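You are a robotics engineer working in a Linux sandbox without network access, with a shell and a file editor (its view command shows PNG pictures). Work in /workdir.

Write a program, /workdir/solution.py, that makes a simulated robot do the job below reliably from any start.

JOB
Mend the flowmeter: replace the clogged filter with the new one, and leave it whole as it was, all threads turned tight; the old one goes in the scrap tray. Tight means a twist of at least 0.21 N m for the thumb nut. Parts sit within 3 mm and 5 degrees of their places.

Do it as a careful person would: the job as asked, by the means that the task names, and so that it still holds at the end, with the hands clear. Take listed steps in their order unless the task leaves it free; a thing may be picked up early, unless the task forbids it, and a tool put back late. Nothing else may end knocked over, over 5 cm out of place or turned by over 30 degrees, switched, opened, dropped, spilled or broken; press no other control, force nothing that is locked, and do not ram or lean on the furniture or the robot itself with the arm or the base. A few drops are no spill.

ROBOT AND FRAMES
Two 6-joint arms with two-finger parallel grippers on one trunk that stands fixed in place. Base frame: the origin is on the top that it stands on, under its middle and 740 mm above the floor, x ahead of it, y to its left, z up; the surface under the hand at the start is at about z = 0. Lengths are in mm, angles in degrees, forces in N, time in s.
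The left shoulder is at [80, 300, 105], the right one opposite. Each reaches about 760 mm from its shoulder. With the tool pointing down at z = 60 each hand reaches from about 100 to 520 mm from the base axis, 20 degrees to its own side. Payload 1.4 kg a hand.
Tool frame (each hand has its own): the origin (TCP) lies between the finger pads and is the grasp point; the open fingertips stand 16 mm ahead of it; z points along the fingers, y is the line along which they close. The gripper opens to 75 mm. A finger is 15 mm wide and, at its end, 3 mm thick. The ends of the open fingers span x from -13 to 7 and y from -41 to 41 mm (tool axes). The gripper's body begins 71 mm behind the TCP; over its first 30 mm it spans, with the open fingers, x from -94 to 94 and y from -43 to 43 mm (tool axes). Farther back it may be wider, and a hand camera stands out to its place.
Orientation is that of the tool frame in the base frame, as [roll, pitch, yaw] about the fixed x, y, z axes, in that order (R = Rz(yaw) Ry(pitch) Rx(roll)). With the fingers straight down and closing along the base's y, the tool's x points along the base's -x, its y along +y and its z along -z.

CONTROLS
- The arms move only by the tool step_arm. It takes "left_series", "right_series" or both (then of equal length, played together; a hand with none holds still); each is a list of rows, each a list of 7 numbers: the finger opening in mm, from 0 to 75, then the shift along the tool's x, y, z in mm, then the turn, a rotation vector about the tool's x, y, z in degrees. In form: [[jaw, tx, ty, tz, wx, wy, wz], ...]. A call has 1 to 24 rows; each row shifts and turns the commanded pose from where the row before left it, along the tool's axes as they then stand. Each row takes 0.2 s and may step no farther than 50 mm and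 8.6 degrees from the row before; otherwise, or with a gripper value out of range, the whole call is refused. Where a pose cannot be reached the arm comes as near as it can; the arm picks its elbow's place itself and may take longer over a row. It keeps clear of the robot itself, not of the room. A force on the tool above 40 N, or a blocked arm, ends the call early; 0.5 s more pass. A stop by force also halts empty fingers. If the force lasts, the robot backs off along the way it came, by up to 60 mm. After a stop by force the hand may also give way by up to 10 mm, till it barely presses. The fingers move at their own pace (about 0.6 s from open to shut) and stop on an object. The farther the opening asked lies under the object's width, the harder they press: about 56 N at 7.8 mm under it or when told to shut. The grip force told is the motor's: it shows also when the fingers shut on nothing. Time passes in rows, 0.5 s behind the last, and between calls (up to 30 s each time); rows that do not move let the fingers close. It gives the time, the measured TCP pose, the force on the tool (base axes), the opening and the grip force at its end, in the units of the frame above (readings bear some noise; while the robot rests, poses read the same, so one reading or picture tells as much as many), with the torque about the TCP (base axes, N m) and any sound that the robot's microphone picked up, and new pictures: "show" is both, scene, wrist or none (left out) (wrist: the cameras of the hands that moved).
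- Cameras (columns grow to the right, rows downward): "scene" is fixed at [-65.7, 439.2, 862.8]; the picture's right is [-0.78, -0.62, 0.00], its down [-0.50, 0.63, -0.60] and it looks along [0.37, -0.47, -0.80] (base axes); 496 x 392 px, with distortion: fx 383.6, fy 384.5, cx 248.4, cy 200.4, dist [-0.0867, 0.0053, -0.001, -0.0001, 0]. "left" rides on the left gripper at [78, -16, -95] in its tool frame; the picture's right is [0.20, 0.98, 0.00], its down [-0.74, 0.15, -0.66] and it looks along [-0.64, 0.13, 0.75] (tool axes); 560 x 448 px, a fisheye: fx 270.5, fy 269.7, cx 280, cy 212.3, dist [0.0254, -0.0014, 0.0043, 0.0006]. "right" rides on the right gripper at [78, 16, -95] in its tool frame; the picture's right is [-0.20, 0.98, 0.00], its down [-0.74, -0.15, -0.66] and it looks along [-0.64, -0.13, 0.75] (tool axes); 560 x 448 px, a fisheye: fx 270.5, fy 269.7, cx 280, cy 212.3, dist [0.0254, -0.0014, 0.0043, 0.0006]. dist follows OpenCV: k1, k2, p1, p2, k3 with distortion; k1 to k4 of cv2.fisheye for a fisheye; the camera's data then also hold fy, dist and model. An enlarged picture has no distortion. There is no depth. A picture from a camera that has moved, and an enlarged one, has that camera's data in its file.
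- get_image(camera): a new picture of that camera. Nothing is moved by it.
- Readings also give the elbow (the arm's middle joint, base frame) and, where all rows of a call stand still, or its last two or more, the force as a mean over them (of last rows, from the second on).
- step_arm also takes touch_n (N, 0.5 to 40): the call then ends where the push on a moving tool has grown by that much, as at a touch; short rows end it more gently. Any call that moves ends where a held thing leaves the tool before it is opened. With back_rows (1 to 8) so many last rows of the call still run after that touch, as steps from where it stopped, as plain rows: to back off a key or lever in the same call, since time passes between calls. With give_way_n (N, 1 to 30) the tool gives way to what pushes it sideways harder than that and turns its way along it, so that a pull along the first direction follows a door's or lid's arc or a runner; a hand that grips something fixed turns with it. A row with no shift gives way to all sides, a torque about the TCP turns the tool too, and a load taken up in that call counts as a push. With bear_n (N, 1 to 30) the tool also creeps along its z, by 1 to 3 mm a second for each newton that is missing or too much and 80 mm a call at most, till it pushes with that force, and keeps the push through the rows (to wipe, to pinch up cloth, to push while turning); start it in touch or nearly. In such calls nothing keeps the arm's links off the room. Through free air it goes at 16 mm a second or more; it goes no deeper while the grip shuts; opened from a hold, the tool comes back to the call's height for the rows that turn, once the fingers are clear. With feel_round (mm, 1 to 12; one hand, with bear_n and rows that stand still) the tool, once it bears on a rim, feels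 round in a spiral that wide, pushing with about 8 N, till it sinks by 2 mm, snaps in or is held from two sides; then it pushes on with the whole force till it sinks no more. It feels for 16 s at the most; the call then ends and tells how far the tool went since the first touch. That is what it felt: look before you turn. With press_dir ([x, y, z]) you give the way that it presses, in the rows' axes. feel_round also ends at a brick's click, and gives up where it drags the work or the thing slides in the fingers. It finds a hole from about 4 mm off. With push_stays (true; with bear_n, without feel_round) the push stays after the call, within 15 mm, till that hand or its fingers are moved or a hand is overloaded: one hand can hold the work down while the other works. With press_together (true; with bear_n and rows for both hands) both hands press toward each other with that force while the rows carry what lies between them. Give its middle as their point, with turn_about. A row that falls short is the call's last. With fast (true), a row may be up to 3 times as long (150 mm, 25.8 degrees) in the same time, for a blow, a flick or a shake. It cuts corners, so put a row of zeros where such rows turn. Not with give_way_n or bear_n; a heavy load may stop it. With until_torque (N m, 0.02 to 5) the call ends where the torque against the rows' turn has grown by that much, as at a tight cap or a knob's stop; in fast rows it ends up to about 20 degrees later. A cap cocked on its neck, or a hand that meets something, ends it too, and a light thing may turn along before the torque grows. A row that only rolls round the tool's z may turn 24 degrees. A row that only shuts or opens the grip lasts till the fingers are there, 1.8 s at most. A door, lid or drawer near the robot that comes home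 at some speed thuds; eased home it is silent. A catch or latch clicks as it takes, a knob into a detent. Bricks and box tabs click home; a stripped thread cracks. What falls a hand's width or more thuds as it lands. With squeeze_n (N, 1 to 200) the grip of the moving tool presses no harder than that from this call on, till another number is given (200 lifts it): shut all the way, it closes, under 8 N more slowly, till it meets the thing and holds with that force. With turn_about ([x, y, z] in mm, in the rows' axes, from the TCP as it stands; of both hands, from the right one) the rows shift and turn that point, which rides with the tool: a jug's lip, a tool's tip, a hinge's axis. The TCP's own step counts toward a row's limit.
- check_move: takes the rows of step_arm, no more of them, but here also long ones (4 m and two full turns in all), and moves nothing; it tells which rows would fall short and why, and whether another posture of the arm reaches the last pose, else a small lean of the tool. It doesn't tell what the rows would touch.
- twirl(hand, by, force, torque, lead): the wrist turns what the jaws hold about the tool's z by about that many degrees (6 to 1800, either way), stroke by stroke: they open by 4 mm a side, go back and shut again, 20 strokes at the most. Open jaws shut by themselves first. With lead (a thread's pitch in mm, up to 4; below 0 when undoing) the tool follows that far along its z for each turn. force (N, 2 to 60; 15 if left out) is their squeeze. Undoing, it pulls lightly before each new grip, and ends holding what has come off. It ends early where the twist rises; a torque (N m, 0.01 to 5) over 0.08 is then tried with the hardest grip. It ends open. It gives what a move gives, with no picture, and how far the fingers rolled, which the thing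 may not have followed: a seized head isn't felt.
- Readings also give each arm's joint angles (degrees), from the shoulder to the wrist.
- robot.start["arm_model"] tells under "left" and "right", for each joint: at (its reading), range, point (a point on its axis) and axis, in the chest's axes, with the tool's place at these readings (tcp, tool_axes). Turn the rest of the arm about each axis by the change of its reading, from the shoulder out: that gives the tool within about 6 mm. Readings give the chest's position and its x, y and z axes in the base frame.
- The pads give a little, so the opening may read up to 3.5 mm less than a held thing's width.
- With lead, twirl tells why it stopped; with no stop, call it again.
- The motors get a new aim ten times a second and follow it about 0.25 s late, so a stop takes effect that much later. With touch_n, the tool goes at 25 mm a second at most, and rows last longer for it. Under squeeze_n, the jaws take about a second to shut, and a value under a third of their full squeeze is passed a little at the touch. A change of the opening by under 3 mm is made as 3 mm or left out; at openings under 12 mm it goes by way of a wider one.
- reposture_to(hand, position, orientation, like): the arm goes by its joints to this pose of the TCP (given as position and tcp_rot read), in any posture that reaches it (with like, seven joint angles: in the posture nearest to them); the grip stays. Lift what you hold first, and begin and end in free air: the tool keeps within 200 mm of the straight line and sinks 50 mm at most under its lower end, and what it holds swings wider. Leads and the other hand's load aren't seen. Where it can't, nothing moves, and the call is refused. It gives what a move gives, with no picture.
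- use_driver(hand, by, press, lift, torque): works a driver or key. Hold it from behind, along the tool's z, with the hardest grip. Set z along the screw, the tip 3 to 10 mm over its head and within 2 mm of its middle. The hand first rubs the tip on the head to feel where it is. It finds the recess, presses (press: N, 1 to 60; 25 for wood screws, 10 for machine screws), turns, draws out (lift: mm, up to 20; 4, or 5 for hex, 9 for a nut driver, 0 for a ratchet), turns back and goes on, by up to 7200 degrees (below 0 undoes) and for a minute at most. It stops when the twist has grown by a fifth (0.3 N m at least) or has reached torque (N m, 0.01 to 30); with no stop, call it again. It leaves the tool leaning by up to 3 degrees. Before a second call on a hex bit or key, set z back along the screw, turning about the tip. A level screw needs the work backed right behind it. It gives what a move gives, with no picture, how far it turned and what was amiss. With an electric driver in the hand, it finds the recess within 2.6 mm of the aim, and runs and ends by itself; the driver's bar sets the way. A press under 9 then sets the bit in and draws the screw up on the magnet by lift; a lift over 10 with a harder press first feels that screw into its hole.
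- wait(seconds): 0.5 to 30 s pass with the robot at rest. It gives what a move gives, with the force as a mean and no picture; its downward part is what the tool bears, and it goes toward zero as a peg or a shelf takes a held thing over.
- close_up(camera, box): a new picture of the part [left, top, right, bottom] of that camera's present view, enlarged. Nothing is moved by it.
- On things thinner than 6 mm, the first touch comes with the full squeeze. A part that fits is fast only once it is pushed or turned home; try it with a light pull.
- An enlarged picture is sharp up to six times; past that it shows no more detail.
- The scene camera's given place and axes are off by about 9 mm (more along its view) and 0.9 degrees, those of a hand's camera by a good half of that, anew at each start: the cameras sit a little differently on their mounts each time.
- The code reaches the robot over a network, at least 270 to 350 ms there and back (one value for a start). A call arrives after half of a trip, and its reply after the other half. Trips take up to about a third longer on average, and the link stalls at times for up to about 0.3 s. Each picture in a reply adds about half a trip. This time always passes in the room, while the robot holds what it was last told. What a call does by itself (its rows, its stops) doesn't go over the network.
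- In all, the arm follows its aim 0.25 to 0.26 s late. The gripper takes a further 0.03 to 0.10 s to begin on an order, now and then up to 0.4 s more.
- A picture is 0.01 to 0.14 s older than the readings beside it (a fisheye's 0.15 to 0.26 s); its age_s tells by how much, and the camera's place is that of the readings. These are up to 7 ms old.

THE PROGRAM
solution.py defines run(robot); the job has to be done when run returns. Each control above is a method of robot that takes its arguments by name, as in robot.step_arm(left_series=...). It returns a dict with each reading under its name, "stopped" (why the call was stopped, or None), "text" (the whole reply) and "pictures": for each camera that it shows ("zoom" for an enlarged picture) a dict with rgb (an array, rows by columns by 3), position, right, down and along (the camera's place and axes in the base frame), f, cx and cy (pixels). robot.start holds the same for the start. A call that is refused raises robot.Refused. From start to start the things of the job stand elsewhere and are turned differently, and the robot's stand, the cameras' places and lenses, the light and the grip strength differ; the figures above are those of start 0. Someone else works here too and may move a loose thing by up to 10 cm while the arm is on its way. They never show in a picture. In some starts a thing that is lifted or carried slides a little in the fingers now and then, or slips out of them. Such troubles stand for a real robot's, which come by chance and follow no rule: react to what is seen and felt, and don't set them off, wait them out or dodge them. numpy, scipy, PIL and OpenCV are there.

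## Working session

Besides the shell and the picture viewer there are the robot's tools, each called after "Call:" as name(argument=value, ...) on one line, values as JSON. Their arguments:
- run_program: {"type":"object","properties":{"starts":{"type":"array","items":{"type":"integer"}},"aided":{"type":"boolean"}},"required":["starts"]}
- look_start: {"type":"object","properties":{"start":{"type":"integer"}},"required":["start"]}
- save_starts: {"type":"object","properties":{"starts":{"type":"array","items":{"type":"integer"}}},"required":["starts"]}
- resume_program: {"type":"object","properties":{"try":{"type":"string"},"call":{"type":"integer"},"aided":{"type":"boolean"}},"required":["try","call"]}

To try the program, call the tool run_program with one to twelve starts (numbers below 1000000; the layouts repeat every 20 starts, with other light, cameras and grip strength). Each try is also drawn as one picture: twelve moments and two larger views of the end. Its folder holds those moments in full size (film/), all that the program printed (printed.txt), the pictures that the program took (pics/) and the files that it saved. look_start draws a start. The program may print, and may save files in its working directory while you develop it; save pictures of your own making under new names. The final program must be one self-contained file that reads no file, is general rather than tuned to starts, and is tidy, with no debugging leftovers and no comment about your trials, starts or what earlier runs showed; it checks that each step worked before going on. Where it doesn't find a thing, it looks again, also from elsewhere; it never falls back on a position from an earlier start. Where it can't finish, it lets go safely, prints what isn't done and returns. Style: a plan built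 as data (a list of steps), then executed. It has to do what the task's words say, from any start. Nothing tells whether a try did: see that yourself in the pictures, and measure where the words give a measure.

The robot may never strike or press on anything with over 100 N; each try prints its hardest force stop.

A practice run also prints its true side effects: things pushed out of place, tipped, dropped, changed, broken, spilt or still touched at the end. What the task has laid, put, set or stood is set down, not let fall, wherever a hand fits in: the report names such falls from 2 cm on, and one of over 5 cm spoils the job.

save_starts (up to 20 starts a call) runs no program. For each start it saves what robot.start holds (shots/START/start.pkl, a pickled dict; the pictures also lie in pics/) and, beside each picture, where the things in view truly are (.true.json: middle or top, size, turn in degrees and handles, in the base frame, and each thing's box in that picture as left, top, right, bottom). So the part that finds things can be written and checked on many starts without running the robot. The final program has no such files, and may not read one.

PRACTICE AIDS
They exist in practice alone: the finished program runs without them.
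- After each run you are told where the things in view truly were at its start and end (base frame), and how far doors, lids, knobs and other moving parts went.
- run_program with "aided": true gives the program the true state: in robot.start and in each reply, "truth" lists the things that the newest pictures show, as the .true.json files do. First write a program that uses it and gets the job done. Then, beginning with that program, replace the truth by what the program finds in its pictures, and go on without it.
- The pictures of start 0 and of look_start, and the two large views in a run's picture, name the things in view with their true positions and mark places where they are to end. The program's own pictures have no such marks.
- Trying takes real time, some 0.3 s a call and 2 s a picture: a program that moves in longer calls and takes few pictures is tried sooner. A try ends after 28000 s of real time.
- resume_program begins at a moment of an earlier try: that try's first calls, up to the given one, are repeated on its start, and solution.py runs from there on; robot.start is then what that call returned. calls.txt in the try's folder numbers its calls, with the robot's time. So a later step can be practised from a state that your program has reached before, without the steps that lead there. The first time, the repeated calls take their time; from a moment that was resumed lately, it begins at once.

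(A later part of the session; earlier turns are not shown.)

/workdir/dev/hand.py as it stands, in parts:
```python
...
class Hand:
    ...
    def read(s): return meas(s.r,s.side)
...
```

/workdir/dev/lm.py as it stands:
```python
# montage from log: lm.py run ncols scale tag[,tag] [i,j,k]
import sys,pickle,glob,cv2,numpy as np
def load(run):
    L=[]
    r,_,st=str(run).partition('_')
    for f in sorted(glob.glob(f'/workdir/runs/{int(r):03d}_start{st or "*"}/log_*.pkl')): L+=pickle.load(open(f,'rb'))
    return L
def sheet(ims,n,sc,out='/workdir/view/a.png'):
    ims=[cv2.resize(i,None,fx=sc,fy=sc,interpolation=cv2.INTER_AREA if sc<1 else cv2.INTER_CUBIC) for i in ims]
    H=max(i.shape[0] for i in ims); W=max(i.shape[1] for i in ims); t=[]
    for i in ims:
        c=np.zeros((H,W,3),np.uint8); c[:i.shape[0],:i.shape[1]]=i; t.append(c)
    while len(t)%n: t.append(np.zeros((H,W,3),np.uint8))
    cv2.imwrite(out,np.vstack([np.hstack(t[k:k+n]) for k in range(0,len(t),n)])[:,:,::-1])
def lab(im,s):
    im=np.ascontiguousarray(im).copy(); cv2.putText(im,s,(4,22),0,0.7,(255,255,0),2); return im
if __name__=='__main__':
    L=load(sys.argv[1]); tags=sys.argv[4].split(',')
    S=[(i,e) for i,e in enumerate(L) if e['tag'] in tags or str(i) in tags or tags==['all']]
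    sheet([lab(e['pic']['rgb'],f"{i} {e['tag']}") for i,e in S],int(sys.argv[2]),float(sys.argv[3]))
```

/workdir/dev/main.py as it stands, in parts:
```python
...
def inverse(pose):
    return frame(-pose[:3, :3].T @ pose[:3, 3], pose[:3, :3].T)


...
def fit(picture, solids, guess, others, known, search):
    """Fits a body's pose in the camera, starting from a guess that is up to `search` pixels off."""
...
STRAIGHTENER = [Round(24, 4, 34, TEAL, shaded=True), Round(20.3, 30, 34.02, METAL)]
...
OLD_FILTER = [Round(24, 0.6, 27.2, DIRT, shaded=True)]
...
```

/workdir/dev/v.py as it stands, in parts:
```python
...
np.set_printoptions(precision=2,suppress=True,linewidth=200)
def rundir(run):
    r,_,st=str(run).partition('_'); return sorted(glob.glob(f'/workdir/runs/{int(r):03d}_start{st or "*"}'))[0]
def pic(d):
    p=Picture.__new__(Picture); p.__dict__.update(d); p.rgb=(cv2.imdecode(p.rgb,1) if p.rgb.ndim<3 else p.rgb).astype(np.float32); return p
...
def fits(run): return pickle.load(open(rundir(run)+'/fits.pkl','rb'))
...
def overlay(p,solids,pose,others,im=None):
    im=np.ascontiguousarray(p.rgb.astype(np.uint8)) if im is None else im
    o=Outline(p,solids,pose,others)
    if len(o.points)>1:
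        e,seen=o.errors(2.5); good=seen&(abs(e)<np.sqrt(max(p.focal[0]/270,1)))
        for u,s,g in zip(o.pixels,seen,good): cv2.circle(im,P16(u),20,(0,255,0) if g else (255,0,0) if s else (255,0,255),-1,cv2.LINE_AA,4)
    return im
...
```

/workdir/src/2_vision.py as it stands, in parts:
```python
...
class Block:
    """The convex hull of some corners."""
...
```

View /workdir/view/a.png

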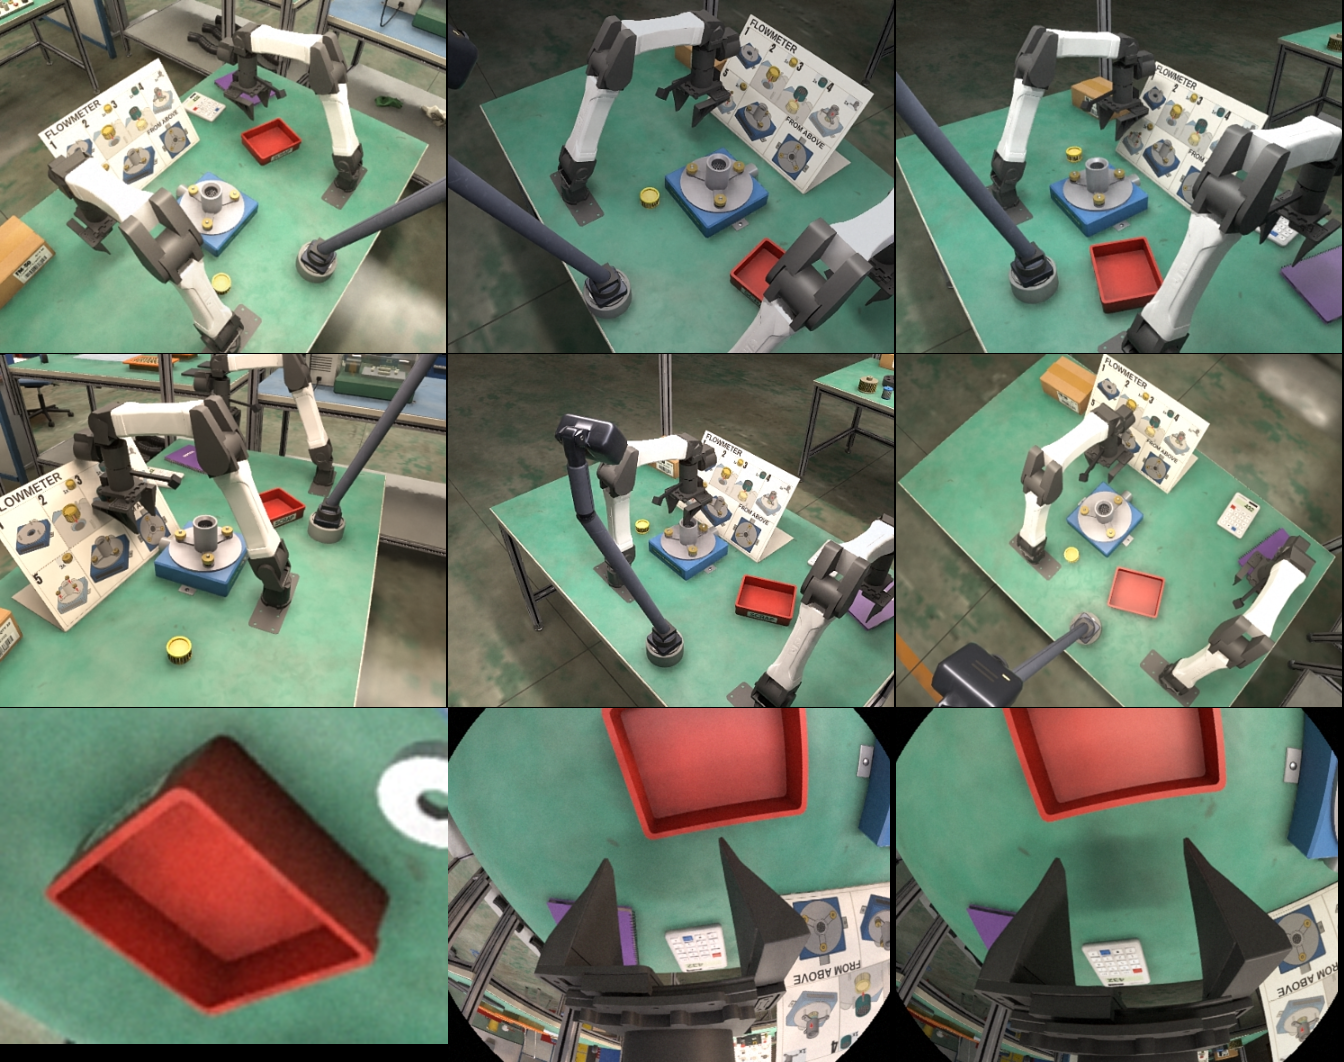

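```bash
cd /workdir; cat >> dev/v.py <<'EOF'
EOF
python3 - <<'EOF'
s=open('/workdir/dev/v.py').read()
s=s.replace("def rundir(run):","Block.shaded=False; Block.__getattr__=lambda s,n: s.faces[:,2]<0.9 if n=='walls' else object.__getattribute__(s,n)\ndef rundir(run):")
open('/workdir/dev/v.py','w').write(s)
EOF
python3 dev/v.py fits 19 3 0.75 0,2,3,4,8,10
```

```text
(no output)
```

View /workdir/view/a.png

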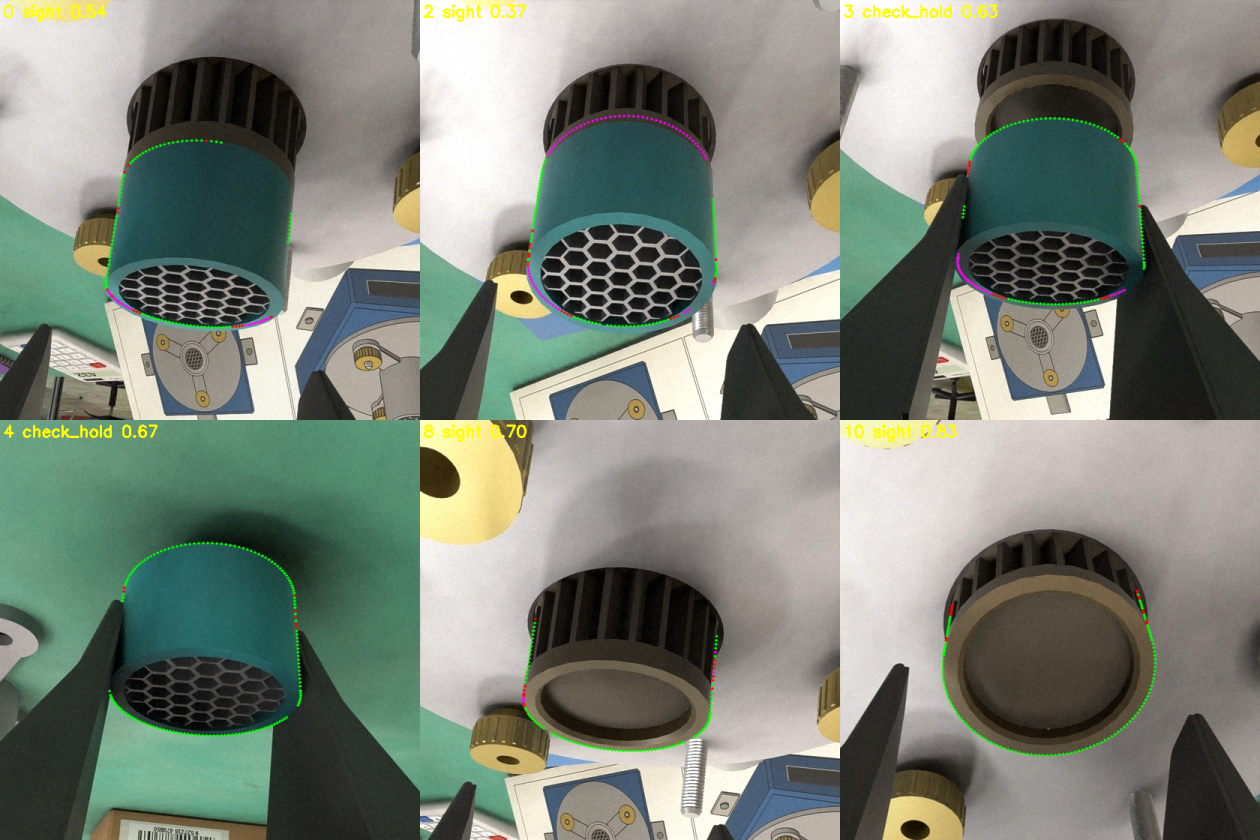

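```bash
cd /workdir/dev; cat > t12.py <<'EOF'
from v import *
F=fits(19); ims=[]
for i in (0,2,3,4,8,10):
    e=F[i]; S=STRAIGHTENER if i<8 else OLD_FILTER; p=pic(e['pic'])
    f=fit(p,S,e['guess'],e['others'],e['known'],e['search'])
    print(i,'%.2f'%f.share,f.count,(inverse(e['guess'])@f.pose)[:3,3],(inverse(e['fit'].pose)@f.pose)[:3,3])
    ims.append(lab(overlay(p,S,f.pose,e['others']),str(i)))
sheet(ims,3,0.75)
EOF
python3 t12.py
```

```text
0 0.93 289 [-1.    0.19 -0.27] [-0.77  0.34  1.24]
2 0.91 303 [-0.91  0.16 -0.51] [-0.19  0.18  2.65]
3 0.93 302 [-0.34  0.97 -0.33] [-0.76  0.52  1.67]
4 0.84 277 [-0.75  0.59  1.68] [-0.14  0.09  0.1 ]
8 0.85 139 [-0.22  0.31  0.31] [-0.94  0.37  1.19]
10 0.58 101 [-3.97 -0.01 -3.47] [-2.43 -0.53 -3.82]
```

View /workdir/view/a.png

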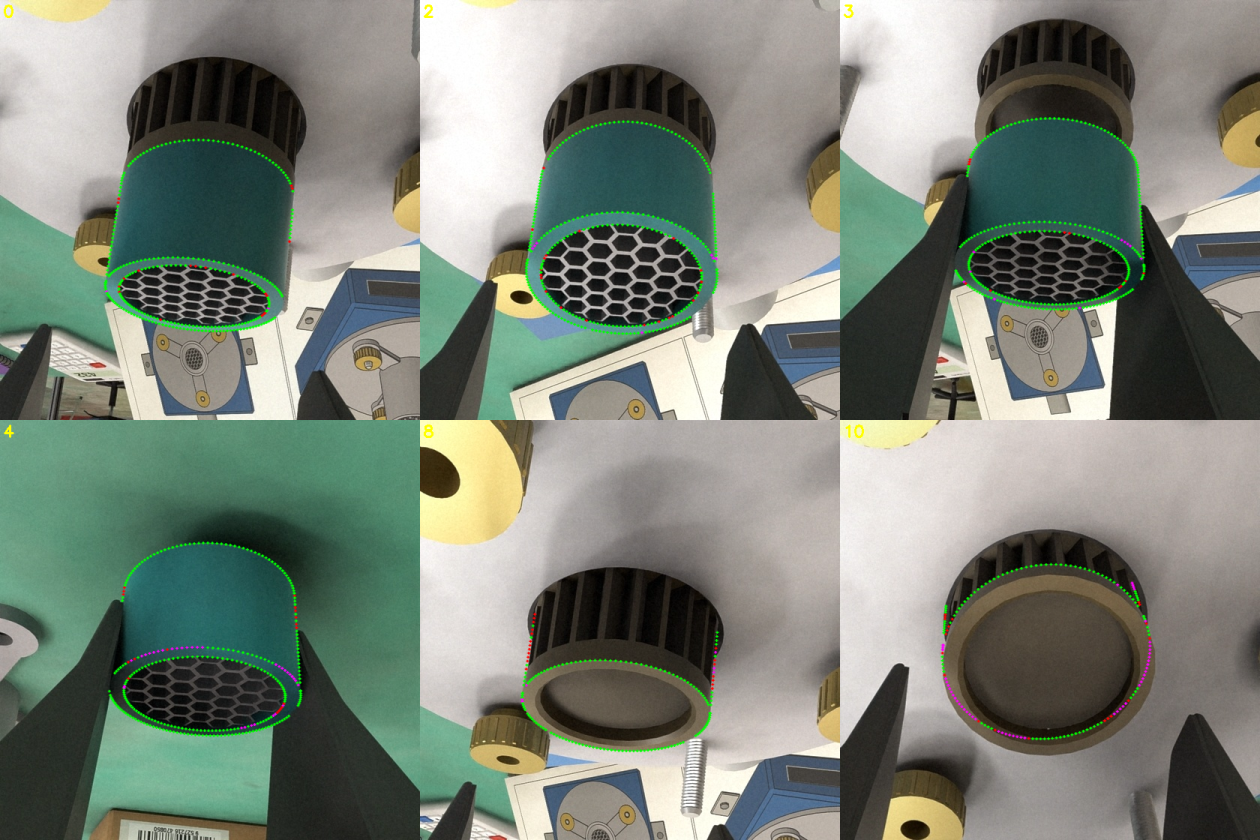

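```bash
cd /workdir; python3 dev/v.py shots 19 4 0.6 all
```

```text
(no output)
```

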